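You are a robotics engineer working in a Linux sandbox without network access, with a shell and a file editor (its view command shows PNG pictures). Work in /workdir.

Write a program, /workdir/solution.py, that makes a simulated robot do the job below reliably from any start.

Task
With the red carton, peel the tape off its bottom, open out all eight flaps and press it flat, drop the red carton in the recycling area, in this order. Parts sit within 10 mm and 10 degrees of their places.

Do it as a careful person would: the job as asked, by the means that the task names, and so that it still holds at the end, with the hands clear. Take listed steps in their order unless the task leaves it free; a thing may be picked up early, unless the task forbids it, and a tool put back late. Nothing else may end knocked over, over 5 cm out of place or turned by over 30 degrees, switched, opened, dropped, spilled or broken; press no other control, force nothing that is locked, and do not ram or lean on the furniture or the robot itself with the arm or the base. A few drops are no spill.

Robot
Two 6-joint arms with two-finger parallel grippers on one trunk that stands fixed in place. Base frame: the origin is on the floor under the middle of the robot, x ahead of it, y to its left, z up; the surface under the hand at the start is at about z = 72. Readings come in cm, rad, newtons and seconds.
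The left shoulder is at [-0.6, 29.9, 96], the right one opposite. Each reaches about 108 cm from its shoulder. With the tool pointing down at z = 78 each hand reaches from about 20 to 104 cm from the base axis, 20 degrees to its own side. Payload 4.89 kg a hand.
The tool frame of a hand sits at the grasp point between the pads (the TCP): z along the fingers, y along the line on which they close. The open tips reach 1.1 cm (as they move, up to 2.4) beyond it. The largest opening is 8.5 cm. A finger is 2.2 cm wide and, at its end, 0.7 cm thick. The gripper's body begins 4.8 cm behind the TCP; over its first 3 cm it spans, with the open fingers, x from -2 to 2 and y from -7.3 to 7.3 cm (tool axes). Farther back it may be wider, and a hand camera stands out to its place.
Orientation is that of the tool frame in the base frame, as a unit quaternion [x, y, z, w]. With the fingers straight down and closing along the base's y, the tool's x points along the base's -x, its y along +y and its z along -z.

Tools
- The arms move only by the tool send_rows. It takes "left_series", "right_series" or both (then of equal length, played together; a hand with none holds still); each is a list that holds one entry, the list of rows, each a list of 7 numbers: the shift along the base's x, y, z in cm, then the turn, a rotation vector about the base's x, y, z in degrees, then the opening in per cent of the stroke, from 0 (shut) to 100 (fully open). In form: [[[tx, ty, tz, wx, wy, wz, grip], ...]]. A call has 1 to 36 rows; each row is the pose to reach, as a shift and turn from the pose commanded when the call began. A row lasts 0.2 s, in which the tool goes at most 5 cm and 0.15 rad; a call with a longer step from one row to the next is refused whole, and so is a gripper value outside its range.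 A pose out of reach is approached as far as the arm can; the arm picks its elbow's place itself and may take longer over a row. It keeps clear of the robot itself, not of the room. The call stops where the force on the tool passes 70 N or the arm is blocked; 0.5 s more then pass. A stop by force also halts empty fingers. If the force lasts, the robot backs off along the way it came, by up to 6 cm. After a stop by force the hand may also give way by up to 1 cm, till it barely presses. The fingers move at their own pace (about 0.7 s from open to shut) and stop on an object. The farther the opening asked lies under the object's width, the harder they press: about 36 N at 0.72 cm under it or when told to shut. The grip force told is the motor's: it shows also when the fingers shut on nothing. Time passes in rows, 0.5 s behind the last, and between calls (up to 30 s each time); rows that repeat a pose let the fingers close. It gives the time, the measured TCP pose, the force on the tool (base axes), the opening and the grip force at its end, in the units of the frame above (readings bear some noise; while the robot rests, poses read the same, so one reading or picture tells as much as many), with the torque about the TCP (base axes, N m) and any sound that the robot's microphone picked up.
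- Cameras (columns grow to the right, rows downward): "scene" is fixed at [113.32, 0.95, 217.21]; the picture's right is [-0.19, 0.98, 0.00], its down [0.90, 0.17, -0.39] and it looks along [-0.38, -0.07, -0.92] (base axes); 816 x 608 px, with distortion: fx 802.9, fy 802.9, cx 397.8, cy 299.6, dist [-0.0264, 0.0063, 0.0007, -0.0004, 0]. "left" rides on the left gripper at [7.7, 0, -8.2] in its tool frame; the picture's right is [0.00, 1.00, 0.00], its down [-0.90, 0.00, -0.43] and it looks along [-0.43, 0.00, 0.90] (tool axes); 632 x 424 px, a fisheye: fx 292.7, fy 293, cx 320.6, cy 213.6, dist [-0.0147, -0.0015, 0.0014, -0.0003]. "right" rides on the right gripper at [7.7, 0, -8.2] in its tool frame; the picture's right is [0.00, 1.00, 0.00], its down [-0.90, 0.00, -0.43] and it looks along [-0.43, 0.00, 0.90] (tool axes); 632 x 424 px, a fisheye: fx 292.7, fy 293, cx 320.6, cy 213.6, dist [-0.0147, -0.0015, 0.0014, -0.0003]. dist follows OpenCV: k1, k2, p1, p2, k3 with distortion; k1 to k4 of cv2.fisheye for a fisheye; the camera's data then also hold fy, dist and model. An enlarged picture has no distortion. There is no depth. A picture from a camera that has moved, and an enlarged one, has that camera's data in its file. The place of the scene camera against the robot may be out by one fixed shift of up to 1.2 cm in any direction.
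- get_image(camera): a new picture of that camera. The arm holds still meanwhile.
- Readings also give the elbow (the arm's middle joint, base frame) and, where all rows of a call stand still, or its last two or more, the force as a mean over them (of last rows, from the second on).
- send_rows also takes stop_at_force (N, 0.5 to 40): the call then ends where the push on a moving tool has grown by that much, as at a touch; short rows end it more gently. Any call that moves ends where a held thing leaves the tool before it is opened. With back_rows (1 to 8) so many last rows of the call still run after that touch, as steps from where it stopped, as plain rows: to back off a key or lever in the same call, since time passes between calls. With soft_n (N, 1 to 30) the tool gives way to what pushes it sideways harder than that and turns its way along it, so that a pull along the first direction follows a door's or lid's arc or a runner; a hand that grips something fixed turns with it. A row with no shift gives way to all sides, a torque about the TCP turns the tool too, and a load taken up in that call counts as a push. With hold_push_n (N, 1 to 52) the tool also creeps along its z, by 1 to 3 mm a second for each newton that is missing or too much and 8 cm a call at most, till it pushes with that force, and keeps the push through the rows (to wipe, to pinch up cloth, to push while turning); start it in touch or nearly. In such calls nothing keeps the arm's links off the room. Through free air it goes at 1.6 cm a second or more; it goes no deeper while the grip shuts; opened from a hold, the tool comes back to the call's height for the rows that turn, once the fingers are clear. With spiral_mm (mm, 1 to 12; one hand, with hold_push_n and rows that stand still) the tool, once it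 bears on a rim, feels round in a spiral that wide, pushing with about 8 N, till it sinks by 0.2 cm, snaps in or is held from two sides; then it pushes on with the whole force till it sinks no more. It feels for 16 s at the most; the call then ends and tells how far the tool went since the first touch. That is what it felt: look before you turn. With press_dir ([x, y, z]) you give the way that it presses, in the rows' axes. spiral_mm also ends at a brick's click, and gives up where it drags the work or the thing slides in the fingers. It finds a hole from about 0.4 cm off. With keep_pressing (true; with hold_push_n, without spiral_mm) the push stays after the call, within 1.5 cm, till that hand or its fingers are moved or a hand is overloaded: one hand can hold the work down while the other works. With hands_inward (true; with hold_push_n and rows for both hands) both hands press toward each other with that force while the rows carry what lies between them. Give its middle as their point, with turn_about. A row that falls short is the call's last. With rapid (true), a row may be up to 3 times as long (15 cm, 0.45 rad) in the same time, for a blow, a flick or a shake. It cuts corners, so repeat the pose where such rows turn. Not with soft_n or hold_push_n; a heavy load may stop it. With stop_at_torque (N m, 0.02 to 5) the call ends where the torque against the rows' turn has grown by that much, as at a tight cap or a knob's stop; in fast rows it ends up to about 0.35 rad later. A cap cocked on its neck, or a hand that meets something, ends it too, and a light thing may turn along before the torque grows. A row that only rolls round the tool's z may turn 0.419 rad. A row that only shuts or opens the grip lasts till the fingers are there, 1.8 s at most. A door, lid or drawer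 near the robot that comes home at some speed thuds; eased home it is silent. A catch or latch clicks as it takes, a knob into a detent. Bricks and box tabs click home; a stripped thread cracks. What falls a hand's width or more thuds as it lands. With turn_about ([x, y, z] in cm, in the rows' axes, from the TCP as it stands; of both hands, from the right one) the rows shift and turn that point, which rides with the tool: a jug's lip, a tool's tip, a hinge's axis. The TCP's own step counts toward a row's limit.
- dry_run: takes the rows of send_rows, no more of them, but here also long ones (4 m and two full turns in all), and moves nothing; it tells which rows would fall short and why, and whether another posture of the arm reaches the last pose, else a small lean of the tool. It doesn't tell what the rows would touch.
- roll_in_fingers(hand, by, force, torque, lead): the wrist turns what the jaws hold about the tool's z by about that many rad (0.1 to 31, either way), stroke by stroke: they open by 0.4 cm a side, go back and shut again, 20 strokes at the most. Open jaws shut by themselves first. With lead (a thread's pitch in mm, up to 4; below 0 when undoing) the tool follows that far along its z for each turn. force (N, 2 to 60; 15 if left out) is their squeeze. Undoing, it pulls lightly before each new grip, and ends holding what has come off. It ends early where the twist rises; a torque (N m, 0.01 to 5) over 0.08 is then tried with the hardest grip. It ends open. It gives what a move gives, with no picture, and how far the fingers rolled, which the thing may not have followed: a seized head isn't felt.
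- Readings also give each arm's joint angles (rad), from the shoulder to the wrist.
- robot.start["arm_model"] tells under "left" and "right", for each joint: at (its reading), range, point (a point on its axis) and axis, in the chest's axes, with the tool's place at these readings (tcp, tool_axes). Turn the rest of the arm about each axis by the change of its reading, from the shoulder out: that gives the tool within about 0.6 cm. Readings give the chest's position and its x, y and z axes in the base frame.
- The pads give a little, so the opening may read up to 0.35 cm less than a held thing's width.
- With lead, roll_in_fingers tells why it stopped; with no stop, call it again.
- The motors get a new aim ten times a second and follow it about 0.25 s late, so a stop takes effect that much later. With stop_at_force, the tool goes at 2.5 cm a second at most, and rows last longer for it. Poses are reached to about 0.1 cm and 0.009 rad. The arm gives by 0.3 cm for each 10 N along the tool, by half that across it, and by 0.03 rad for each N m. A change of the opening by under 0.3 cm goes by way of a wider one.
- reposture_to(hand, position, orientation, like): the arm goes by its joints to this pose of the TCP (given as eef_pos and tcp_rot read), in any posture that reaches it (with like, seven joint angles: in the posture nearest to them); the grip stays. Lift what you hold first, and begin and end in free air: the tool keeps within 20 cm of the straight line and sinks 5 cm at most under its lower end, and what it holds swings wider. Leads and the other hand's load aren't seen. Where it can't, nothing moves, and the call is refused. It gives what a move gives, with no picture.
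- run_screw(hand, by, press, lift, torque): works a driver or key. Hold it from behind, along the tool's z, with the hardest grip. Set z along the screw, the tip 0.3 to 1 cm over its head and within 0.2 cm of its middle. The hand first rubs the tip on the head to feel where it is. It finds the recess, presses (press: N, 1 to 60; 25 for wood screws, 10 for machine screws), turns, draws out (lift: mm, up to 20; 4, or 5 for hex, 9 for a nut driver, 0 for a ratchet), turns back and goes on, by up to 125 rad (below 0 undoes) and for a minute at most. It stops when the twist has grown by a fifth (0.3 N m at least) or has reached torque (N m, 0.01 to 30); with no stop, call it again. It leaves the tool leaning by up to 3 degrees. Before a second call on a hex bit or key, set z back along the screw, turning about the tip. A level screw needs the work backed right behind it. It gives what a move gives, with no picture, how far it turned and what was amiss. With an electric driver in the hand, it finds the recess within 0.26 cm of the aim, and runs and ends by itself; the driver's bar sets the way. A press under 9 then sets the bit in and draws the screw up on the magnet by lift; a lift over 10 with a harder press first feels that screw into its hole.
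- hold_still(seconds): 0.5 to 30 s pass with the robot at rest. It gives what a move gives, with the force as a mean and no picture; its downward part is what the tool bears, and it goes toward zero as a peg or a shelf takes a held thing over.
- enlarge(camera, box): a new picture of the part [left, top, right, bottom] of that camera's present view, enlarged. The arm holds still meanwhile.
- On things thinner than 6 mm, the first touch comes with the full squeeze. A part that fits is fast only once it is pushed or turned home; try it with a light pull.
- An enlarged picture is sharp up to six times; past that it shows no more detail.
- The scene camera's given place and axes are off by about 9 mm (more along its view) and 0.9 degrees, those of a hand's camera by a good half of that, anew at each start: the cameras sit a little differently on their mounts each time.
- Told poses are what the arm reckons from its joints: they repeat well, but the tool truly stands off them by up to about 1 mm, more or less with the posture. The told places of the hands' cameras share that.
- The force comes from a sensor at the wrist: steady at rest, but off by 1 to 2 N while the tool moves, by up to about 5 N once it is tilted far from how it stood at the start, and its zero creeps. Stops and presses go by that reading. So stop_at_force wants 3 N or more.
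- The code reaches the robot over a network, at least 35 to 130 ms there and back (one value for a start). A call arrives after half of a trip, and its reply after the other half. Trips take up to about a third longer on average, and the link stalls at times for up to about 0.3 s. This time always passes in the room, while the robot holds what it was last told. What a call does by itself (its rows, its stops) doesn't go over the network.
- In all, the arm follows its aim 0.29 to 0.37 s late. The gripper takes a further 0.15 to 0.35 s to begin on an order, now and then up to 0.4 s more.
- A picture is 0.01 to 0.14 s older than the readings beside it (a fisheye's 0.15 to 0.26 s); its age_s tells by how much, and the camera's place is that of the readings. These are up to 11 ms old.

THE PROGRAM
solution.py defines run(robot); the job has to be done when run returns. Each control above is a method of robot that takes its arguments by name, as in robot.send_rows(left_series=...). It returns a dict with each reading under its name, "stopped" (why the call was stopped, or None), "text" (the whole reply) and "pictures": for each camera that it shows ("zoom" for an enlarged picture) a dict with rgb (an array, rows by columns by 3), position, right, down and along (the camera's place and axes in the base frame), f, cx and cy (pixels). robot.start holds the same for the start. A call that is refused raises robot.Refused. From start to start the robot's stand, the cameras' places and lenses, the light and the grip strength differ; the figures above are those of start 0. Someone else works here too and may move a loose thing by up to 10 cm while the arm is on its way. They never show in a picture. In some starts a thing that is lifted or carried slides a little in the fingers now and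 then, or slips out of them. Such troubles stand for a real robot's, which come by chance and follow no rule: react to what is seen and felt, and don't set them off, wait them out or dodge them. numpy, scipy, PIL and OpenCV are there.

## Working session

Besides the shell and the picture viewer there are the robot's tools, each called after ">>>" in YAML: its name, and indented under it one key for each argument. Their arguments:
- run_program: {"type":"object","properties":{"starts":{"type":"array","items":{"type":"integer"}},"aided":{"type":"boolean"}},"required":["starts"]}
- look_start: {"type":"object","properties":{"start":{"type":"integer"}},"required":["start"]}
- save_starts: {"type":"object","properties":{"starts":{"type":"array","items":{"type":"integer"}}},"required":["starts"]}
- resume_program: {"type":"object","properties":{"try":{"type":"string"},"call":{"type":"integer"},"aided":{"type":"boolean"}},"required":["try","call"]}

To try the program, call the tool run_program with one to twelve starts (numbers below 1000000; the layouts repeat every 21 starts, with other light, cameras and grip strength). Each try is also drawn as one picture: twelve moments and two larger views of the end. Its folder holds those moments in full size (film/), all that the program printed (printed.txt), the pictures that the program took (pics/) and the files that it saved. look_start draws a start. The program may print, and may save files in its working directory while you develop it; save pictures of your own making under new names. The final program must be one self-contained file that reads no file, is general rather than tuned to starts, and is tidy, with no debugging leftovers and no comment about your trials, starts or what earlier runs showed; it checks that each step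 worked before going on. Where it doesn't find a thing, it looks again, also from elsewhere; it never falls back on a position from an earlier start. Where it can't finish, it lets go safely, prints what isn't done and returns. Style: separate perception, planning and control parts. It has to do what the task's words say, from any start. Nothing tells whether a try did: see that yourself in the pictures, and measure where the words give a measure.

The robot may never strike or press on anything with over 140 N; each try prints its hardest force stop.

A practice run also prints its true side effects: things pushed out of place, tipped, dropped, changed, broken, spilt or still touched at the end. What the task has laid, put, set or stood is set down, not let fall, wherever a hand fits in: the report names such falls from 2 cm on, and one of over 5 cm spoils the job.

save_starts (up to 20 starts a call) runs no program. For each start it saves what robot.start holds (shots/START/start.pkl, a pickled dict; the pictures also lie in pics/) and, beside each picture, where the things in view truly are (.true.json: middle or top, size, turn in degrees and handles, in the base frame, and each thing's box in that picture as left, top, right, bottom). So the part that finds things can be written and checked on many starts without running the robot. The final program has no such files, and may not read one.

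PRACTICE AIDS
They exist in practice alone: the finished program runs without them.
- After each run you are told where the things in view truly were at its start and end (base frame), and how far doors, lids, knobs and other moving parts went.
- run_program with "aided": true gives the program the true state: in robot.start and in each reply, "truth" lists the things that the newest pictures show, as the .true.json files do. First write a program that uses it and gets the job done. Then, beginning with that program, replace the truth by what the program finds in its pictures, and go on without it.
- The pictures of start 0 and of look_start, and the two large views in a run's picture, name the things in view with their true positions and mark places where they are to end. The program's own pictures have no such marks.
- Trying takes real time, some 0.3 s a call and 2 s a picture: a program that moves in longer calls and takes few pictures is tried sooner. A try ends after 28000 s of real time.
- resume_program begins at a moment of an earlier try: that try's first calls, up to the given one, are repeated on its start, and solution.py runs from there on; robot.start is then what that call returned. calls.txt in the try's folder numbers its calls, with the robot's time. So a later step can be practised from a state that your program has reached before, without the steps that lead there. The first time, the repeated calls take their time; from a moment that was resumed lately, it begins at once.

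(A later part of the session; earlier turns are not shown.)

```bash
cd /workdir/dev; wc -l src/*; cat src/a_geometry.py src/c_planning.py
```

```text
  159 src/a_geometry.py
  267 src/b_perception.py
  322 src/c_planning.py
  152 src/d_control.py
  328 src/e_job.py
 1228 total
"""Untape, open, flatten and put away the red carton.

Lengths are in cm and angles in degrees. The file has five parts: geometry,
perception, planning, control, and the job that ties them together.
"""
from collections import namedtuple
from dataclasses import dataclass, field, replace

import cv2
import numpy as np
from scipy.spatial.transform import Rotation

# ============================================================== geometry

TABLE_Z = 72.0
UP = np.array([0.0, 0.0, 1.0])


def vec(*values):
    return np.array(values, float)


def unit(v):
    return np.asarray(v, float) / np.linalg.norm(v)


def sin_cos(angle):
    return vec(np.sin(np.radians(angle)), np.cos(np.radians(angle)))


def level(heading):
    """The level unit vector with this heading."""
    s, c = sin_cos(heading)
    return vec(c, s, 0)


def heading_of(v):
    return float(np.degrees(np.arctan2(v[1], v[0])))


def wrap(angle):
    return (angle + 180) % 360 - 180


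def turn(axis, angle):
    return Rotation.from_rotvec(unit(axis) * np.radians(angle)).as_matrix()


def frame(z, x):
    """Axes (as columns) with the given z, and x as near as can be to the given one."""
    z = unit(z)
    x = unit(x - np.dot(x, z) * z)
    return np.column_stack([x, np.cross(z, x), z])


# The carton's own axes: u runs from its front wall to its back wall, v from its
# right wall to its left wall and w from its bottom to its top.
LENGTH, WIDTH, HEIGHT = 26.5, 19.0, 17.6
BOARD = 0.3
SIDE = WIDTH / 2 + BOARD / 2
FLAP = 9.5
FLAT_SHEAR = 88.5
FLAT_LENGTH = LENGTH + WIDTH

WALLS = ("front", "right", "back", "left")
TOP_FLAPS = tuple("top " + wall for wall in WALLS)
BOTTOM_FLAPS = tuple("bottom " + wall for wall in WALLS)
# A flap is shut at 90, in line with its wall at 0 and bent outward below 0.
SHUT_CARTON = {**dict.fromkeys(TOP_FLAPS, 0.0), **dict.fromkeys(BOTTOM_FLAPS, 90.0)}


@dataclass(frozen=True)
class Carton:
    """The carton on the table: upright, or lying on its right wall.

    x, y is the middle of its footprint and heading is that of its u axis.
    """
    x: float
    y: float
    heading: float
    lying: bool = False
    shear: float = 0.0
    flaps: dict = field(default_factory=lambda: dict(SHUT_CARTON))
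    floor: float = TABLE_Z

    @property
    def middle(self):
        return vec(self.x, self.y, self.floor)

    @property
    def axes(self):
        u = level(self.heading)
        if self.lying:
            return np.column_stack([u, UP, np.cross(u, UP)])
        return np.column_stack([u, np.cross(UP, u), UP])

    @property
    def origin(self):
        if not self.lying:
            return self.middle - self.axes @ vec(LENGTH / 2, 0, 0)
        length = LENGTH + WIDTH * sin_cos(self.shear)[0]
        return self.middle - self.axes @ vec(length / 2, -SIDE - BOARD / 2, HEIGHT / 2)

    def at(self, u, v, w):
        return self.origin + self.axes @ vec(u, v, w)

    def local(self, point):
        return (point - self.origin) @ self.axes

    def moved(self, shift=(0, 0), spin=0.0):
        return replace(self, x=self.x + shift[0], y=self.y + shift[1], heading=self.heading + spin)

    def bent(self, flaps):
        return replace(self, flaps={**self.flaps, **flaps})

    def wall_lines(self):
        """Each wall's two ends in the u, v plane, in anticlockwise order."""
        right_front, right_back = vec(0, -SIDE), vec(LENGTH, -SIDE)
        across = 2 * SIDE * sin_cos(self.shear)
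        corners = (right_front + across, right_front, right_back, right_back + across)
        return {wall: (corners[i], corners[(i + 1) % 4]) for i, wall in enumerate(WALLS)}

    def patch(self, name, along=(0.0, 1.0), out=(0.0, 1.0)):
        """A rectangle of a wall or flap, given in fractions of it, in the carton's axes.

        Its corners run anticlockwise when it is seen from its printed side.
        """
        end, _, wall = name.rpartition(" ")
        first, last = (vec(*point, 0) for point in self.wall_lines()[wall])
        if end:
            s, c = sin_cos(self.flaps[name])
            sign = 1 if end == "top" else -1
            reach = FLAP * (s * np.cross(UP, unit(last - first)) + sign * c * UP)
            base = UP * (HEIGHT / 2 + sign * (HEIGHT / 2 - BOARD))
        else:
            sign, reach, base = 1, UP * (HEIGHT - 2 * BOARD), UP * BOARD
        corners = [(along[0], out[0]), (along[1], out[0]), (along[1], out[1]), (along[0], out[1])]
        return np.array([first + a * (last - first) + base + b * reach for a, b in corners[::sign]])


@dataclass(frozen=True)
class Table:
    """The grey table, known by its near left corner, and the bench in front of its right part."""
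    corner: np.ndarray

    @property
    def nook(self):
        """Where the bench's end meets the table; to the left of it the floor is open."""
        return self.corner + vec(0.5, -46.5, 0)

    @property
    def recycling_area(self):
        """The middle of the table's free end, under the sign."""
        return self.corner + vec(29, -27.5, 0)

    def bears(self, point, margin=2.0):
        on_table = point[0] > self.corner[0] + margin and point[1] < self.corner[1] - margin
        on_bench = point[0] > self.nook[0] - 20 + margin and point[1] < self.nook[1] - margin
        return on_table or on_bench


# ============================================================== planning

Tool = namedtuple("Tool", "position axes grip")
OPEN, SHUT = 100.0, 0.0
HALF_STROKE = 4.27
SHUT_TIP, OPEN_TIP = 2.35, 1.1      # how far the fingertips reach beyond the TCP
PAD, HALF_FINGER = 0.7, 1.1         # a fingertip's thickness and half its width
CAMERA = vec(7.7, 0, -8.2)
ARM_BASES = {"left": vec(6, 42, 0), "right": vec(6, -42, 0)}
SAFE_Z = TABLE_Z + 38
HIGH_REACH = 76.0       # how far an arm reaches with ease at the safe height
NEAR_REACH = 60.5       # nearer work than this cramps the right arm's elbow

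BACK_FACE = LENGTH + BOARD / 2      # u of the back wall's outer face
TOP_FACE = SIDE + BOARD / 2         # v of the wall that is uppermost when the carton lies
FLAT_THICKNESS = 0.9
TAB_ROOT = 4.5                      # the tape is stuck this far up the back wall; its end is loose
TAB_ANGLE = 70.0                    # the loose end is pinched at this angle to the wall


def aimed(heading, pitch=90.0):
    """Tool axes with the fingers pointing this way, closing level, and the camera underneath."""
    s, c = sin_cos(pitch)
    return frame(c * level(heading) - s * UP, -s * level(heading) - c * UP)


def with_point(offset, point, axes, grip):
    """The tool pose that brings a point of the hand, given in tool axes, to a place."""
    return Tool(point - axes @ offset, axes, grip)


def shifted(tool, shift):
    return tool._replace(position=tool.position + shift)


def overhead(hand, tool):
    """The pose raised to the safe height, and drawn in to where the arm reaches up there."""
    out = (tool.position - ARM_BASES[hand]) * vec(1, 1, 0)
    excess = max(np.linalg.norm(out) - HIGH_REACH, 0)
    return shifted(tool, UP * max(SAFE_Z - tool.position[2], 0) - excess * unit(out))


def eased(count):
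    return (1 - np.cos(np.linspace(0, np.pi, count + 1)[1:])) / 2


# ---- places

def work_place(table):
    """Lying across the nook, with the bottom toward the right arm and room to fold over."""
    x, y, _ = table.nook + vec(9, -11, 0)
    return Carton(max(x, ARM_BASES["right"][0] + NEAR_REACH), y, 137.0, lying=True)


def flat_place(grip_edge, heading):
    """The flat carton with the middle of its back edge at this point."""
    x, y, _ = grip_edge - level(heading) * FLAT_LENGTH / 2
    return Carton(x, y, heading, True, FLAT_SHEAR, dict.fromkeys(SHUT_CARTON, 0.0))


def pick_up_place(table):
    """Over the nook, where a finger can get under the flat carton."""
    return flat_place(table.nook + vec(-7, 7.5, 0), 132.0)


def set_down_place(table):
    """In the recycling area, with just the gripped edge still over the floor."""
    return flat_place(vec(table.nook[0] - 6.0, table.recycling_area[1], 0), 180.0)


def final_place(table):
    return flat_place(table.recycling_area - vec(FLAT_LENGTH / 2, 0, 0), 180.0)


# ---- looking

def looking(eye, target):
    """The camera at the eye, with the target well clear of the fingers."""
    offset = target - eye
    pitch = np.degrees(np.arctan2(-offset[2], np.hypot(*offset[:2]))) + 15
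    return with_point(CAMERA, eye, aimed(heading_of(offset), pitch), OPEN)


def table_view(attempt):
    """Near the table's free corner, from where both of its edges stand against the floor."""
    eye = vec(50, 21, TABLE_Z + 44) + attempt * vec(2, -8, 4)
    return with_point(CAMERA, eye, aimed(10.0 * attempt), OPEN)


def overview(table, hand, target, attempt=0):
    eye = table.nook + (vec(-14, 26, 50) if hand == "left" else vec(-6, -26, 52))
    return looking(eye + attempt * vec(-5, -3, 3), target)


def mouth_view(carton):
    """Looking through the lying carton from its bottom end."""
    return Tool(carton.at(11, 10, -14), aimed(carton.heading - 100, 47), OPEN)


# ---- laying the carton on its side

GRIP_DEPTH = 5.4        # from the top left flap's hinge to the TCP
HANG_CLEARANCE = 2.0


def flap_grip_axes(carton):
    """Fingers down, leaning outward in the flap's plane if the carton is far away."""
    reach = carton.middle - ARM_BASES["right"]
    lean = np.clip((np.hypot(*reach[:2]) - 74) * 1.5, 0, 15) * np.dot(unit(reach[:2]), carton.axes[:2, 0])
    return aimed(carton.heading, 90 - lean)


def flap_straddle(carton):
    """The open fingers on either side of the top left flap."""
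    v = SIDE - 5.5 * sin_cos(carton.flaps["top left"])[0]
    place = carton.at(LENGTH / 2, v, HEIGHT - BOARD + GRIP_DEPTH)
    return Tool(place, flap_grip_axes(carton), OPEN)


def flap_closing(carton):
    """The fingers close and stand the flap straight up as they do."""
    start = flap_straddle(carton)
    shift = carton.axes[:, 1] * (SIDE - carton.local(start.position)[1])
    return [shifted(start, shift * k)._replace(grip=OPEN - 85 * k) for k in np.linspace(0, 1, 8)[1:]]


def laying_down(carton, goal, table):
    """Three stretches: lift till the carton hangs, turn it well away from the other cartons, and lower it.

    Hung from one top edge it touches down on the opposite bottom edge and tips about that.
    """
    diagonal = np.hypot(SIDE + TOP_FACE, HEIGHT - BOARD)
    hang = diagonal + GRIP_DEPTH + HANG_CLEARANCE
    axes, top_side = flap_grip_axes(carton), goal.axes[:, 2]
    start = flap_closing(carton)[-1].position
    hung = carton.at(LENGTH / 2, 8, hang)
    free = table.nook + vec(0, -12, hang)
    over = goal.middle - top_side * HEIGHT / 2 + UP * hang
    spin = wrap(goal.heading - carton.heading)
    lift = [Tool(start + (hung - start) * vec(k * k, k * k, k), axes, SHUT) for k in eased(10)]
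    way = [hung + (free - hung) * k for k in eased(12)] + [free] * 15
    way += [free + (over - free) * k for k in eased(9)]
    turns = np.r_[eased(32), np.ones(4)] * spin
    swing = [Tool(place, turn(UP, angle) @ axes, SHUT) for place, angle in zip(way, turns)]
    tip = [shifted(swing[-1], -UP * drop * HANG_CLEARANCE) for drop in (0.5, 0.85, 1.0)]
    for angle in np.linspace(0, np.degrees(np.arcsin((HEIGHT - BOARD) / diagonal)), 12)[1:]:
        s, c = sin_cos(angle)
        tip.append(shifted(tip[2], diagonal * (s * top_side + (c - 1) * UP)))
    return lift, swing, tip


def holding(carton):
    """The left fingertips on the lying carton's upper wall."""
    return with_point(vec(0, 0, SHUT_TIP), carton.at(20, TOP_FACE, 10), aimed(carton.heading + 90), SHUT)


# ---- the tape

def probing(carton, face):
    """A corner of the shut fingertips on the back wall or the bottom, and the face's normal."""
    if face == "back":
        point, normal, heading, side = carton.at(BACK_FACE, -3.5, 3.5), carton.axes[:, 0], -160, -1
    else:
        point, normal, heading, side = carton.at(24.5, -3.5, 0), -carton.axes[:, 2], -115, 1
    corner = vec(-HALF_FINGER, side * PAD, SHUT_TIP)
    return with_point(corner, point, aimed(carton.heading + heading, 50), SHUT), normal


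def at_tab(carton, w, gap, grip):
    """The finger next to the back wall at this height on it, and this far off it."""
    s, c = sin_cos(TAB_ANGLE)
    tab, across, v = vec(s, 0, c), vec(c, 0, -s), vec(0, 1, 0)
    steep, slant = sin_cos(60)
    axes = carton.axes @ frame(-slant * tab - steep * v, steep * tab - slant * v)
    pad = vec(BACK_FACE + gap + PAD * c, -1.2, w) + across * HALF_STROKE * grip / OPEN
    return with_point(vec(-HALF_FINGER, 0, SHUT_TIP), carton.at(*pad), axes, grip)


def tab_approach(carton):
    """Round the corner with the tab between the fingers."""
    return [shifted(at_tab(carton, 0, 5, 45), 6 * UP), at_tab(carton, TAB_ROOT + 3.1, 4, 45)]


def tab_scoop(carton):
    """To the wall, along it under the tab, and closing while that finger stays in place."""
    slide = [at_tab(carton, TAB_ROOT + w, 0.1, 45) for w in (3.1, 0.2)]
    closing = [at_tab(carton, TAB_ROOT + 0.12, 0.1, grip) for grip in (39, 33, 27, 21, 15)]
    return slide, closing, at_tab(carton, TAB_ROOT + 0.12, 0.1, SHUT)


def pulling(carton, root, angle):
    """The pinched tab with its root at (u, w), pointing this way (0 is along w, 90 along u)."""
    pinch = tab_scoop(carton)[2]
    spin = turn(UP, angle - TAB_ANGLE)
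    lever = pinch.position - carton.at(BACK_FACE, 0, TAB_ROOT)
    return Tool(carton.at(root[0], 0, root[1]) + spin @ lever, spin @ pinch.axes, SHUT)


def round_the_corner(carton, angle, radius):
    """The piece on the back wall swung by this angle about the carton's bottom edge."""
    root = vec(BACK_FACE, -0.1) + radius * sin_cos(angle)
    return pulling(carton, root, np.interp(angle, (0, 80, 130, 190), (110, 112, 145, 150)))


def off_the_bottom(carton, peeled):
    """This much of the tape pulled off the bottom, a little past square to it."""
    angle = np.interp(peeled, (0, 10), (190, 203))
    return pulling(carton, vec(LENGTH - peeled, -0.4) + (TAB_ROOT + peeled) * sin_cos(angle), 150)


def tape_spot(table):
    """On the bench, far enough along for the strip to trail clear of the work."""
    return vec(table.nook[0] - 11, ARM_BASES["right"][1] - 50, TABLE_Z)


# ---- the bottom flaps

def behind_flap(carton, point, slant, pitch):
    """The leading corner of one open finger at a point, the hand coming from the back wall's side."""
    corner = vec(-HALF_FINGER, HALF_STROKE, OPEN_TIP)
    return with_point(corner, carton.at(*point), aimed(carton.heading + 180 + slant, pitch), OPEN)


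def side_flap_stroke(carton, name, attempt):
    """Approach, entry and sweep for a side flap.

    Freed of the tape the flap stands ajar, so a finger fits in behind its end.
    """
    upper = name == "bottom left"
    v, pitch = (0.9, 40) if upper else (-0.7, 46)
    w = (-0.2, 0.15, -0.55, 0.5, -0.9)[attempt]
    above = behind_flap(carton, (30, 21, -4), 28, 50)
    approach = [shifted(mouth_view(carton), 10 * UP), above]
    approach += [behind_flap(carton, point, 28, pitch) for point in ((30, 8, -3), (29, v, -1.5))]
    entry = [behind_flap(carton, point, slant, pitch) for point, slant in (
        ((27.2, v, w), 28), ((26.0, v, w), 28), ((25.5, 1.1 * v, w - 0.55), 28), ((24.6, 1.5 * v, -1.8), 24))]
    sweep = []
    for angle in np.linspace(70, -60, 14) if upper else np.linspace(70, -4, 9):
        s, c = sin_cos(angle)
        slant = np.interp(angle, (30, 70), (10, 20))
        if upper:
            sweep.append(behind_flap(carton, (24, SIDE - 1.9 - 6.8 * s, 0.2 - 6.8 * c), slant, pitch))
        else:
            point = (23.5, -SIDE + 6.8 * s + 1.6 * c, 0.2 - 6.8 * c)
            sweep.append(behind_flap(carton, point, slant, np.interp(angle, (30, 70), (62, 50))))
    clear = shifted(sweep[-1], carton.axes @ (vec(6, -1, -1) if upper else vec(6, 4, 1)))
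    return approach, entry, sweep + [clear] + approach[1::-1]


def end_flap_stroke(carton, name, attempt):
    """Entry and sweep for an end flap: one open finger goes in between the two and draws it out."""
    sign = 1 if name == "bottom back" else -1
    axes = aimed(carton.heading - 90 + sign * 35, 36)
    finger = vec(0, -sign * HALF_STROKE, OPEN_TIP)

    def at(inward, v, w):
        return with_point(finger, carton.at(LENGTH / 2 + sign * (LENGTH / 2 - inward), v, w), axes, OPEN)

    def behind(angle):
        s, c = sin_cos(angle)
        return at(7.4 * s + 0.6 * c, np.interp(angle, (40, 90), (-2.5, -4)), 0.5 - 7.4 * c + 0.6 * s)

    start = 122 if attempt else 100     # the flap may have been pushed in past square
    depth = 2.8 - FLAP * sin_cos(start)[1]
    entry = [at(18.2, 0, -9), at(16.2, -3, -4), at(12, -4, depth), at(8.2, -4, depth - 0.2)]
    sweep = [behind(angle) for angle in np.linspace(start + 5, -35, 17)]
    return entry, sweep + [behind(10), at(13.2, 0, -10)]


# ---- folding, pressing and carrying

def folding(carton, start):
    """The fingertips drag the upper wall over toward the back wall, till it falls."""
    return [shifted(start, carton.axes @ (WIDTH * vec(s, c - 1, 0)))
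            for s, c in map(sin_cos, np.linspace(0, 50, 21)[1:])]


def on_flat(carton, u, w, height):
    point = carton.at(u, height - TOP_FACE, w)
    return with_point(vec(0, 0, SHUT_TIP), point, aimed(carton.heading - 90), SHUT)


def smoothing(carton):
    """From over the front wall out along its top flap, which springs up when the carton falls."""
    way = [on_flat(carton, 12, 12, 16), on_flat(carton, 12, 16, 7)]
    return way + [on_flat(carton, 12, 16 + 6.5 * c, 2 + 6.5 * s) for s, c in map(sin_cos, (70, 55, 40, 25))]


def pressing_spots(carton, table):
    """(u, w) on the top flaps, the walls and the bottom flaps, where the table bears them."""
    spots = ((12, 22.5), (23, 22), (26, 8.8), (8, 8.8), (12, -5), (24, -5))
    return [(u, w) for u, w in spots if table.bears(carton.at(u, 0, w))]


def sliding(carton, hand):
    """Both open fingertips on the carton's upper face, where they can shift and turn it."""
    height = FLAT_THICKNESS if carton.shear else 2 * TOP_FACE
    if hand == "right":
        point, heading = carton.middle, carton.heading - 90
    else:
        point, heading = carton.middle + carton.axes @ vec(10, 0, -3), carton.heading - 180
    return with_point(vec(0, 0, OPEN_TIP), point + UP * height, aimed(heading), OPEN)


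def edge_grip(carton, pitch=0.0):
    """The left fingers over and under the flat carton's back edge."""
    axes = aimed(carton.heading - 180, pitch)
    return Tool(carton.at(FLAT_LENGTH - 1.8, 0.7 - TOP_FACE, HEIGHT / 2), turn(axes[:, 2], -90) @ axes, 60.0)


def leaving_edge(tool):
    """The open hand tilts till its lower finger is out from under the edge, and rises."""
    forward = tool.axes[:, 2]
    tilted = Tool(tool.position - 3 * forward + UP, turn(np.cross(UP, forward), 45) @ tool.axes, OPEN)
    return [tilted, shifted(tilted, 12 * UP), shifted(tilted, vec(0, -3, 33))]


# Joint angles of the left arm: wrist turned over for a level hand, and as usual.
LEVEL_POSTURE = (15, 10, 0, 120, 0, -60, -90)
USUAL_POSTURE = (0, 10, 0, 80, 90, 90, 0)
```

```bash
cd /workdir/dev; cat src/d_control.py
```

```text
# =============================================================== control

class Setback(Exception):
    """A step did not go as planned."""


def require(condition, trouble):
    if not condition:
        raise Setback(trouble)


def rotation_between(start, end):
    return Rotation.from_matrix(end @ start.T).as_rotvec()


def interpolate(start, waypoints, step, swing):
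    """Rows through the waypoints, no farther apart than a step (cm) and a swing (degrees)."""
    rows = []
    for end in waypoints:
        shift, spin = end.position - start.position, rotation_between(start.axes, end.axes)
        count = int(max(np.linalg.norm(shift) / step, np.degrees(np.linalg.norm(spin)) / swing) + 0.999)
        for k in np.linspace(0, 1, max(count, 1) + 1)[1:]:
            axes = Rotation.from_rotvec(spin * k).as_matrix() @ start.axes
            rows.append(Tool(start.position + shift * k, axes, end.grip))
        start = end
    return rows


class Hands:
    """Moves the hands through tool poses given in the base frame, and reads their senses."""

    MAX_ROWS = 36

    def __init__(self, robot):
        self.robot, self.reading = robot, robot.start
        self.aim, self.strength, self.grey = {}, {}, {}
        for hand in ARM_BASES:
            self.aim[hand] = Tool(None, None, OPEN * min(self.width(hand) / (2 * HALF_STROKE), 1))
            self.resync(hand)

    def position(self, hand):
        return vec(*self.reading[hand + "_eef_pos"])

    def force(self, hand):
        return vec(*self.reading[hand + "_contact_force"])

    def width(self, hand):
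        return self.reading[hand + "_gripper_width"]

    def squeeze(self, hand):
        return self.reading[hand + "_grip_force"]

    def photo(self, camera):
        picture = self.robot.get_image(camera=camera)["pictures"][camera]
        photo = Photo(picture, self.reading, self.grey.get(camera))
        self.grey[camera] = photo.grey
        return photo

    def resync(self, hand):
        """Take the measured pose for the commanded one."""
        axes = Rotation.from_quat(self.reading[hand + "_tcp_rot"]).as_matrix()
        self.aim[hand] = Tool(self.position(hand), axes, self.aim[hand].grip)

    def send(self, rows, **options):
        """Play rows for one hand or both; returns why they were cut short, or None."""
        count = max(map(len, rows.values()))
        rows = {hand: way + way[-1:] * (count - len(way)) for hand, way in rows.items()}
        for first in range(0, count, self.MAX_ROWS):
            part = {hand: way[first:first + self.MAX_ROWS] for hand, way in rows.items()}
            series = {hand + "_series": [[self.as_row(hand, tool) for tool in way]]
                      for hand, way in part.items()}
            self.reading = self.robot.send_rows(**series, **options)
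            self.aim.update({hand: way[-1] for hand, way in part.items()})
            stop = self.reading["stopped"] or ("out of reach" if "short by" in self.reading["text"] else None)
            if stop or "hold_push_n" in options:
                for hand in rows:
                    self.resync(hand)
            if stop:
                return stop
        return None

    def as_row(self, hand, tool):
        spin = np.degrees(rotation_between(self.aim[hand].axes, tool.axes))
        return [float(value) for value in (*(tool.position - self.aim[hand].position), *spin, tool.grip)]

    def attempt(self, hand, waypoints, step=4.0, swing=7.5, **options):
        return self.send({hand: interpolate(self.aim[hand], waypoints, step, swing)}, **options)

    def move(self, hand, waypoints, step=4.0, swing=7.5, **options):
        stop = self.attempt(hand, waypoints, step, swing, **options)
        require(not stop, f"the {hand} hand was stopped: {stop}")

    def travel(self, **goals):
        """Through free air: up to a safe height, across, and down to each hand's goal."""
        rows = {}
        for hand, goal in goals.items():
            start = self.aim[hand]
            rows[hand] = interpolate(start, [overhead(hand, start), overhead(hand, goal), goal], 4.0, 7.5)
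        stop = self.send(rows)
        require(not stop, f"a hand was stopped on its way: {stop}")

    def set_grip(self, hand, grip):
        self.move(hand, [self.aim[hand]._replace(grip=grip)])
        if grip == SHUT:
            self.strength[hand] = max(self.strength.get(hand, 0), self.squeeze(hand))

    def clamp(self, hand, tool):
        """Shut at this pose, again if the first squeeze comes out weak; returns the width held."""
        self.move(hand, [tool._replace(grip=SHUT)] * 6)
        for _ in range(3):
            if self.squeeze(hand) > max(0.7 * self.strength.get(hand, 0), 9):
                break
            self.set_grip(hand, 10 + self.width(hand) / (2 * HALF_STROKE) * OPEN)
            self.set_grip(hand, SHUT)
        return self.width(hand)

    def feel(self, hand, goal, force, step):
        """Go toward the goal till the hand meets something; returns whether it did."""
        stop = self.attempt(hand, [goal], step, stop_at_force=force)
        require(not stop or "force" in stop, f"the {hand} hand was stopped: {stop}")
        return bool(stop)

    def push(self, hand, force, rows=6, **options):
        """Creep along the fingers till they push with this force."""
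        self.move(hand, [self.aim[hand]] * rows, hold_push_n=force, **options)

    def land(self, hand, contact, force, rows=6, **options):
        """Come down gently on a surface expected at the contact pose, and push on it."""
        self.move(hand, [shifted(contact, 4 * UP)])
        self.feel(hand, shifted(contact, 0.3 * UP), 8, 0.5)
        self.push(hand, force, rows, **options)
        return self.position(hand)[2] - contact.position[2]

    def lift_off(self, hand, height=4.0):
        self.move(hand, [shifted(self.aim[hand], UP * height)] * 2)
        self.resync(hand)

    def withdraw(self, hand):
        """Let go and back out along the fingers, as far as the arm can."""
        self.resync(hand)
        tool = self.aim[hand]._replace(grip=max(self.aim[hand].grip, 45))
        self.attempt(hand, [tool] * 4 + [shifted(tool, -18 * tool.axes[:, 2])], 2.0)
        self.attempt(hand, [overhead(hand, self.aim[hand])])

    def reposture(self, hand, tool, joints):
        self.reading = self.robot.reposture_to(
            hand=hand, position=tool.position.tolist(), like=np.radians(joints).tolist(),
            orientation=Rotation.from_matrix(tool.axes).as_quat().tolist())
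        self.resync(hand)
        require(not self.reading["stopped"], f"the {hand} arm was stopped: {self.reading['stopped']}")
```

```bash
cd /workdir/dev; cat src/e_job.py; cat aid.py; cat build.sh lg.sh pr.sh
```

```text
# =================================================================== job

UPRIGHT = Carton(0, 0, 0)
GOOD_FIT = 0.76
HOLDING_FORCE = 48
TAPE_HELD = 0.015       # the least opening of fingers that have the tape between them


def near(carton, goal, distance, angle):
    return (np.hypot(carton.x - goal.x, carton.y - goal.y) <= distance
            and abs(wrap(carton.heading - goal.heading)) <= angle)


class Job:
    """The steps of the task, each with its own checks and second tries."""

    def __init__(self, robot):
        self.hands = Hands(robot)
        self.table = self.carton = None
        self.bottom = dict.fromkeys(BOTTOM_FLAPS, 90.0)

    # ---- looking

    def see(self, cameras, shapes, flaps):
        """The carton in pictures from where the cameras now are; None if they don't show it well."""
        photos = [self.hands.photo(camera) for camera in cameras]
        carton, fit = track_carton(photos, self.carton, flaps) if self.carton else (None, 0.0)
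        if fit < GOOD_FIT and shapes:
            carton, fit = search_carton(photos, shapes, flaps)
        return carton if fit >= GOOD_FIT else None

    def locate(self, shapes, flaps=TOP_FLAPS):
        """Look at the carton from above with both hands, from elsewhere if need be."""
        target = self.carton.middle if self.carton else None
        for attempt in range(3):
            if target is None or attempt:
                spot = red_spot([self.hands.photo(camera) for camera in ("right", "left", "scene")], 8.0)
                target = self.table.nook + vec(10, -10, 0) if spot is None else spot
            target = vec(target[0], target[1], TABLE_Z + 8)
            self.hands.travel(**{hand: overview(self.table, hand, target, attempt) for hand in ARM_BASES})
            carton = self.see(("left", "right"), shapes, flaps)
            if carton:
                self.carton = carton
                return carton
        raise Setback("the red carton was not found")

    def still_there(self, cameras=("left", "right")):
        """A last look before touching the carton."""
        carton = self.see(cameras, (), ())
        return carton is not None and near(carton, self.carton, 1.8, 5)

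    def survey(self):
        for attempt in range(3):
            self.hands.travel(left=table_view(attempt), right=Tool(vec(50, -35, 115), aimed(0), SHUT))
            self.table = find_table(self.hands.photo("left"))
            if self.table:
                return self.hands.set_grip("right", SHUT)
        raise Setback("the table with the recycling area was not found")

    # ---- laying the carton on its side

    def pinned(self):
        return self.hands.force("left")[2] > HOLDING_FORCE / 2

    def secure(self):
        """Have the carton lie on its side at the work place, pinned by the left hand."""
        goal = work_place(self.table).bent(self.bottom)
        for _ in range(7):
            if self.pinned():
                return
            carton = self.locate((UPRIGHT, goal))
            if not carton.lying:
                self.tip_over(goal)
            elif not near(carton, goal, 2.5, 4):
                self.slide("right", goal)
            else:
                self.hold_down()
        require(self.pinned(), "the carton could not be laid on its side")

    def tip_over(self, goal):
        hands, carton = self.hands, self.carton
        straddle = flap_straddle(carton)
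        hands.travel(right=shifted(straddle, -10 * straddle.axes[:, 2]))
        if not self.still_there():
            return
        blocked = hands.feel("right", straddle, 8, 0.5)
        if not blocked and self.still_there(("left",)):
            closing = flap_closing(carton)
            hands.move("right", closing)
            if 0.1 < hands.clamp("right", closing[-1]) < 0.8:
                if not any(hands.attempt("right", way, 3.0) for way in laying_down(carton, goal, self.table)):
                    self.carton = replace(goal, flaps={**carton.flaps, "top left": -15.0})
        hands.set_grip("right", OPEN)
        hands.lift_off("right", 8)

    def slide(self, hand, goal):
        """Shift and turn the lying or flat carton under two fingertips."""
        hands, carton = self.hands, self.carton
        start, end = sliding(carton, hand), sliding(goal, hand)
        hands.travel(**{hand: shifted(start, 12 * UP)})
        if not self.still_there():
            return
        if abs(hands.land(hand, start, 12)) < 1.5:
            end = shifted(end, UP * (hands.position(hand)[2] - end.position[2]))
            hands.attempt(hand, [end], 1.0, 2.0, hold_push_n=12)
            self.carton = replace(carton, x=goal.x, y=goal.y, heading=goal.heading)
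        hands.lift_off(hand)

    def hold_down(self):
        hands, contact = self.hands, holding(self.carton)
        hands.travel(left=shifted(contact, 7 * UP), right=overview(self.table, "right", self.carton.middle, 2))
        if self.still_there() and abs(hands.land("left", contact, HOLDING_FORCE, 10, keep_pressing=True)) > 1.0:
            hands.lift_off("left")

    # ---- the tape

    def square_up(self):
        """Feel for the bottom and the back wall, to know the corner by the tab to a millimetre."""
        hands = self.hands
        for face in ("bottom", "back"):
            contact, normal = probing(self.carton, face)
            outside = shifted(contact, 4 * normal + 4 * UP)
            if face == "bottom":
                hands.travel(right=outside)
            else:
                hands.move("right", [shifted(hands.aim["right"], self.carton.axes @ vec(5, 3, 0)), outside])
            hands.move("right", [shifted(contact, 2.5 * normal)])
            if not hands.feel("right", shifted(contact, -2.5 * normal), 4, 0.12):
                hands.lift_off("left")
                raise Setback(f"the carton's {face} was not felt")
            self.carton = self.carton.moved(normal * np.dot(hands.position("right") - contact.position, normal))
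            hands.move("right", [shifted(hands.aim["right"], 3 * normal)])

    def pinch_tab(self):
        """Take the tape's loose end; returns the force that the hand reads without a load."""
        hands = self.hands
        self.square_up()
        slide, closing, pinch = tab_scoop(self.carton)
        hands.move("right", tab_approach(self.carton))
        unloaded = hands.force("right")
        hands.move("right", slide[:1], 1.0)
        hands.move("right", slide[1:] + closing, 0.4)
        if hands.clamp("right", pinch) < TAPE_HELD:
            hands.move("right", closing[::-1] + slide[::-1] + tab_approach(self.carton)[::-1], 1.0)
            raise Setback("the tape's loose end was missed")
        return unloaded

    def pull_tape(self, waypoints, step):
        for _ in range(4):
            stop = self.hands.attempt("right", waypoints, step)
            require(self.hands.width("right") > TAPE_HELD, "the tape slipped from the fingers")
            if not stop:
                return
            waypoints = waypoints[-1:]
        raise Setback(f"the pull on the tape was stopped: {stop}")

    def peel_tape(self):
        self.secure()
        unloaded, carton = self.pinch_tab(), self.carton

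        def pull():
            return ((unloaded - self.hands.force("right")) @ carton.axes)[[0, 2]]

        radius = TAB_ROOT + 0.1
        self.pull_tape([round_the_corner(carton, 0, radius)], 1.0)
        for angle in range(10, 191, 10):
            self.pull_tape([round_the_corner(carton, angle, radius)] * 2, 0.5)
            # Keep the tape just taut, whatever its true length to the corner.
            wanted = np.clip(0.35 * pull() @ sin_cos(angle + 90), 2, 6)
            radius += np.clip((wanted - pull() @ sin_cos(angle)) / 35, -0.2, 0.2)
        for peeled in range(5, 36, 5):
            self.pull_tape([off_the_bottom(carton, peeled)], 0.8)
            if peeled > LENGTH + 2 and np.linalg.norm(pull()) < 5:
                return self.put_tape_aside()
        raise Setback("the tape did not come off")

    def put_tape_aside(self):
        hands, spot = self.hands, tape_spot(self.table)
        tool = hands.aim["right"]
        over = tool._replace(position=vec(spot[0], spot[1], tool.position[2]))
        hands.attempt("right", [over, over._replace(position=spot + 3.8 * UP)])
        hands.attempt("right", [over._replace(position=spot + 2.2 * UP)], 0.2, stop_at_force=3)
        hands.set_grip("right", 45)
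        hands.lift_off("right", 12)

    # ---- the flaps

    def is_open(self, name):
        """Look through the carton at one of its bottom flaps."""
        self.hands.move("right", [mouth_view(self.carton)])
        opened = flap_openness(self.hands.photo("right"), self.carton, name) > 0.35
        self.bottom[name] = 0.0 if opened else 90.0
        self.carton = self.carton.bent(self.bottom)
        return opened

    def open_flap(self, name):
        hands = self.hands
        for attempt in range(5):
            if name in ("bottom left", "bottom right"):
                approach, entry, sweep = side_flap_stroke(self.carton, name, attempt)
                hands.move("right", approach)
                hands.move("right", entry, 0.4)
            else:
                entry, sweep = end_flap_stroke(self.carton, name, attempt)
                hands.move("right", entry, 2.0)
            hands.move("right", sweep, 2.5)
            if self.is_open(name):
                return
        raise Setback(f"the {name} flap did not open")

    def open_flaps(self):
        self.secure()
        self.hands.travel(right=mouth_view(self.carton))
        for name in ("bottom left", "bottom right", "bottom front", "bottom back"):
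            if not self.is_open(name):
                self.open_flap(name)

    # ---- flattening

    def fold_flat(self):
        if not self.pinned():
            self.open_flaps()
        hands, carton = self.hands, self.carton
        hands.travel(right=overview(self.table, "right", carton.middle, 2))
        hands.push("left", 12)
        hands.attempt("left", folding(carton, hands.aim["left"]), stop_at_force=36)
        hands.lift_off("left", 8)
        flat = flat_place(carton.at(FLAT_LENGTH - 3, 0, HEIGHT / 2), carton.heading)
        self.carton = flat.bent({"top front": -45.0})
        require(self.locate((self.carton, carton), ("top front",)).shear, "the carton did not fold")

    def press_flat(self):
        """Lay out the top flaps and press all over, feeling that the carton is down to two layers."""
        hands = self.hands
        carton = self.locate((self.carton,), ("top front",))
        way = smoothing(carton)
        hands.travel(right=way[0])
        hands.move("right", way[1:])
        for u, w in pressing_spots(carton, self.table):
            contact = on_flat(carton, u, w, FLAT_THICKNESS)
            require(hands.land("right", contact, 25) < 0.8, "the carton does not lie flat")
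            hands.lift_off("right")
        self.carton = carton.bent({"top front": 0.0})

    # ---- putting it away

    def bring(self, hand, goal, distance, angle):
        """Slide the flat carton till it lies at the goal."""
        for _ in range(5):
            if near(self.locate((goal,), ()), goal, distance, angle):
                return
            self.slide(hand, goal)
        raise Setback("the flat carton could not be slid into place")

    def carry(self, goal):
        """Take the flat carton by its edge and set it down at the goal; returns whether it got there."""
        hands, grip = self.hands, edge_grip(self.carton)
        ready = shifted(grip, -6 * grip.axes[:, 2])
        above = shifted(edge_grip(self.carton, 45), vec(0, 3, 35))
        hands.travel(left=Tool(above.position + vec(0, 2, 4), aimed(0), SHUT))
        hands.set_grip("left", SHUT)
        hands.reposture("left", above, LEVEL_POSTURE)
        try:
            hands.move("left", [shifted(ready, 14 * UP), ready], swing=5)
            arrived = (self.still_there(("right",)) and not hands.feel("left", grip, 6, 0.4)
                       and self.take_across(grip, edge_grip(goal)))
        finally:
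            hands.set_grip("left", OPEN)
            away = leaving_edge(hands.aim["left"])
            hands.move("left", away, swing=4)
            hands.reposture("left", Tool(vec(48, away[-1].position[1], SAFE_Z), aimed(0), OPEN), USUAL_POSTURE)
        if arrived:
            self.carton = goal
        return arrived

    def take_across(self, start, end):
        hands = self.hands
        hands.move("left", [start._replace(grip=45), start._replace(grip=30)])
        hands.clamp("left", start)
        for tool, height, step in ((start, 4, 1.0), (end, 4, 1.5), (end, 0.1, 0.7)):
            if not 0.4 < hands.width("left") < 1.2:
                return False
            hands.attempt("left", [shifted(tool, height * UP)._replace(grip=SHUT)], step, 3.0)
        return np.linalg.norm(hands.position("left") - end.position) < 2

    def put_away(self):
        for _ in range(3):
            self.bring("right", pick_up_place(self.table), 2.0, 5)
            if self.carry(set_down_place(self.table)):
                return

    def push_home(self):
        """The edge that the hand held still overhangs: slide the carton wholly into the area."""
        self.bring("left", final_place(self.table), 1.5, 4)

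    # ---- the whole

    def persist(self, step):
        """Run a step, and again after a setback; returns whether it was done."""
        for _ in range(4):
            try:
                step()
                return True
            except (Setback, self.hands.robot.Refused) as trouble:
                print(f"Setback in {step.__name__}: {trouble}")
                self.hands.withdraw("right")
                if not self.pinned():
                    self.hands.withdraw("left")
        return False


def run(robot):
    job = Job(robot)
    steps = {"finding the table": job.survey,
             "peeling the tape off": job.peel_tape,
             "opening the bottom flaps": job.open_flaps,
             "folding the carton": job.fold_flat,
             "pressing it flat": job.press_flat,
             "carrying it to the recycling area": job.put_away,
             "placing it wholly inside that area": job.push_home}
    for index, step in enumerate(steps.values()):
        if not job.persist(step):
            job.hands.withdraw("left")
            print("Not done:", "; ".join(list(steps)[index:]))
            return
    print("The red carton lies flat in the recycling area.")


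# ---------------- dev aid
import pickle, traceback, time as _time
np.set_printoptions(precision=2, suppress=True, linewidth=200)
SUBST = globals().get('SUBST', False)
_A = {'photos': [], 'n': 0, 'T': {}, 'job': None, 'calls': 0}


def _truth_carton(T):
    flaps = {n[11:-5]: t['now'] for n, t in T.items() if n.startswith('red carton') and n.endswith('flap')}
    for n, v in (('red carton side panel', -9.65), ('red carton far side panel', 9.65)):
        if n in T:
            t = T[n]; w = unit(t['axis']); u = unit(vec(*t['centre']) - t['pivot']); u = turn(w, -np.sign(v) * 0.66) @ u
            R = frame(w, u); O = vec(*t['centre']) - R @ vec(13.25, v, 8.8); a = t['now']; s, c = sin_cos(a)
            if v > 0: O = O - R @ vec(19 * s, 19 * (c - 1), 0)
            lying = R[2, 1] > 0.7
            m = O + R @ (vec((LENGTH + WIDTH * s) / 2, -9.8, 8.8) if lying else vec(13.25, 0, 0))
            tilt = np.degrees(np.arccos(np.clip(R[2, 1] if lying else R[2, 2], -1, 1)))
            return Carton(m[0], m[1], heading_of(R[:, 0]) % 360, lying, a, {**SHUT_CARTON, **flaps}), tilt, m[2], flaps
    return None, 0, 0, flaps


def _fl(f):
    return ' '.join('%s%s%.0f' % (k[0].upper(), k.split()[1][0], f[k]) for k in TOP_FLAPS + BOTTOM_FLAPS if k in f)


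def _desc(c):
    return 'None' if c is None else '(%.2f,%.2f,%.1f)%s sh%.0f' % (c.x, c.y, c.heading, 'L' if c.lying else 'U', c.shear)


def _where():
    return '/'.join(x.name for x in traceback.extract_stack() if x.name in vars(Job) and x.name != 'persist' or x.name in ('land', 'feel', 'clamp', 'travel', 'push'))[-46:]


class _Spy:
    def __init__(s, r):
        s.r = r; s.start = r.start; s.Refused = r.Refused

    def __getattr__(s, k):
        def f(**kw):
            o = getattr(s.r, k)(**kw); _A['calls'] += 1
            if k == 'get_image':
                _A['T'].update({t['name']: t for t in o.get('truth') or []})
            else:
                hs = [h for h in ('left', 'right') if h + '_series' in kw or kw.get('hand') == h]
                print('%d t%.0f %s' % (_A['calls'], o['time'], _where()), *['%s%s F%s w%.2f g%.0f' % (h[0], vec(*o[h + '_eef_pos']), np.round(vec(*o[h + '_contact_force']), 1), o[h + '_gripper_width'], o[h + '_grip_force']) for h in hs], ('STOP ' + o['stopped']) if o['stopped'] else '', 'SHORT' if 'short by' in o['text'] else '', 'SOUND ' + o['text'].split('sound')[-1][:80].replace('\n', ' ') if 'sound' in o['text'] else '')
            return o
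        return f


_photo0 = Hands.photo
def _photo(s, camera):
    ph = _photo0(s, camera); p = ph.picture
    _A['photos'].append((camera, {**p, 'rgb': cv2.imencode('.png', p['rgb'])[1]}, {**{k: v for k, v in s.reading.items() if k != 'pictures'}, 'grey': ph.grey}))
    return ph
Hands.photo = _photo


def _dump(tag, **more):
    _A['n'] += 1
    pickle.dump(dict(tag=tag, photos=_A['photos'], T=_A['T'], **more), open('see%02d.pkl' % _A['n'], 'wb')); _A['photos'] = []


def _asdict(c):
    return c and dict(vars(c))


_see0 = Job.see
def _see(s, cameras, shapes, flaps):
    _A['T'] = {}; _A['photos'] = []; t0 = _time.process_time(); prior = s.carton
    c = _see0(s, cameras, shapes, flaps); dt = _time.process_time() - t0
    if _A['aided'] and len(cameras) == 1: s.hands.robot.get_image(camera='scene')
    t, tilt, z, fl = _truth_carton(_A['T'])
    _dump(_where(), prior=_asdict(prior), est=_asdict(c), true=_asdict(t), shapes=[_asdict(x) for x in shapes], flaps=flaps)
    print('## see%02d %s %.1fs fit%.2f est %s %s' % (_A['n'], _where(), dt, _A.get('fit', 0), _desc(c), _fl({k: c.flaps[k] for k in flaps}) if c else ''))
    if t: print('##    true %s tilt%.0f z%.1f %s' % (_desc(t), tilt, z, _fl(fl)), ('err %.2f %.2f %.1f' % (c.x - t.x, c.y - t.y, wrap(c.heading - t.heading))) if c else '')
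    if SUBST and t and (c is None or not near(c, t, 1.5, 3) or any(abs(c.flaps[k] - fl[k]) > 30 for k in flaps if k in fl)):
        print('##    SUBSTITUTED'); c = replace(t, shear=FLAT_SHEAR if t.shear > 45 else 0.0, flaps={**(prior or t).flaps, **fl})
    return c
Job.see = _see

_agree0 = agreement
def agreement(v, c):
    _A['fit'] = _agree0(v, c); return _A['fit']

_ft0 = find_table
def find_table(p):
    t = _ft0(p); _dump('table'); a = _A['T'].get('recycling area')
    print('## table', t and t.corner, a and vec(*a['top']) - vec(29, -27.5, 0))
    if SUBST and a and (t is None or np.linalg.norm(t.recycling_area - a['top']) > 2): t = Table(vec(*a['top']) - vec(29, -27.5, 0))
    return t


_fo0 = flap_openness
def flap_openness(p, c, name):
    e = _fo0(p, c, name); t, tilt, z, fl = _truth_carton(_A['T'])
    _A['photos'] = _A['photos'][-1:]; _dump('flap', prior=_asdict(c), name=name, true=_asdict(t))
    print('## see%02d flap %s %.2f' % (_A['n'], name, e), _desc(t), _fl(fl)); _A['T'] = {}
    return e


def _peek(job, tag):
    if not _A['aided']: return
    _A['T'] = {}
    for c in ('scene', 'right'): job.hands.robot.get_image(camera=c)
    t, tilt, z, fl = _truth_carton(_A['T'])
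    tp = _A['T'].get('red carton tape length', {})
    print('## after', tag, 'model', _desc(job.carton), 'true', _desc(t), 'tilt%.0f z%.1f' % (tilt, z), _fl(fl), 'tape', tp.get('centre'), tp.get('now'))


def _wrapstep(n):
    f0 = getattr(Job, n)
    def g(s, *a, **k):
        try: return f0(s, *a, **k)
        finally: _peek(s, n)
    g.__name__ = n; setattr(Job, n, g)
for _n in ('tip_over', 'slide', 'square_up', 'put_tape_aside', 'fold_flat', 'press_flat', 'carry'):
    if hasattr(Job, _n): _wrapstep(_n)

_run0 = run
def run(robot):
    _A['aided'] = bool(robot.start.get('truth'))
    import contextlib
    with open('log.txt', 'w') as f, contextlib.redirect_stdout(f):
        try: _run0(_Spy(robot))
        except Exception: print(traceback.format_exc()[-1500:])
    print(''.join(l[:150].rstrip() + '\n' for l in open('log.txt') if l.startswith(('Setback', 'Not done', 'The red')) or 'Error' in l))
#!/bin/bash
# usage: build.sh [extra dev files]
cd /workdir/dev; cat src/a_geometry.py src/b_perception.py src/c_planning.py src/d_control.py src/e_job.py "$@" > ../solution.py
#!/bin/bash
# usage: lg.sh RUN_startS  -> short log
d=/workdir/runs/$1; ./pr.sh ${2:-170} $d | grep -E '^##|STOP|SHORT|SOUND|Not done|Setback|Error|error|Trace' | sed 's/stopped in row//; s/: the force on the tool changed by.*/ force/' | grep -v 'square_up/feel\|aside/feel'
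#!/bin/bash
d=${2:-$(ls -d /workdir/runs/*/ | tail -1)}; cat $d/log.txt | sed 's/red carton //g; s/  */ /g; s/np.float64//g' | cut -c1-${1:-240} | grep -v '^\.\.\.' | grep -v '^ NOTE .*stopped in row'
```

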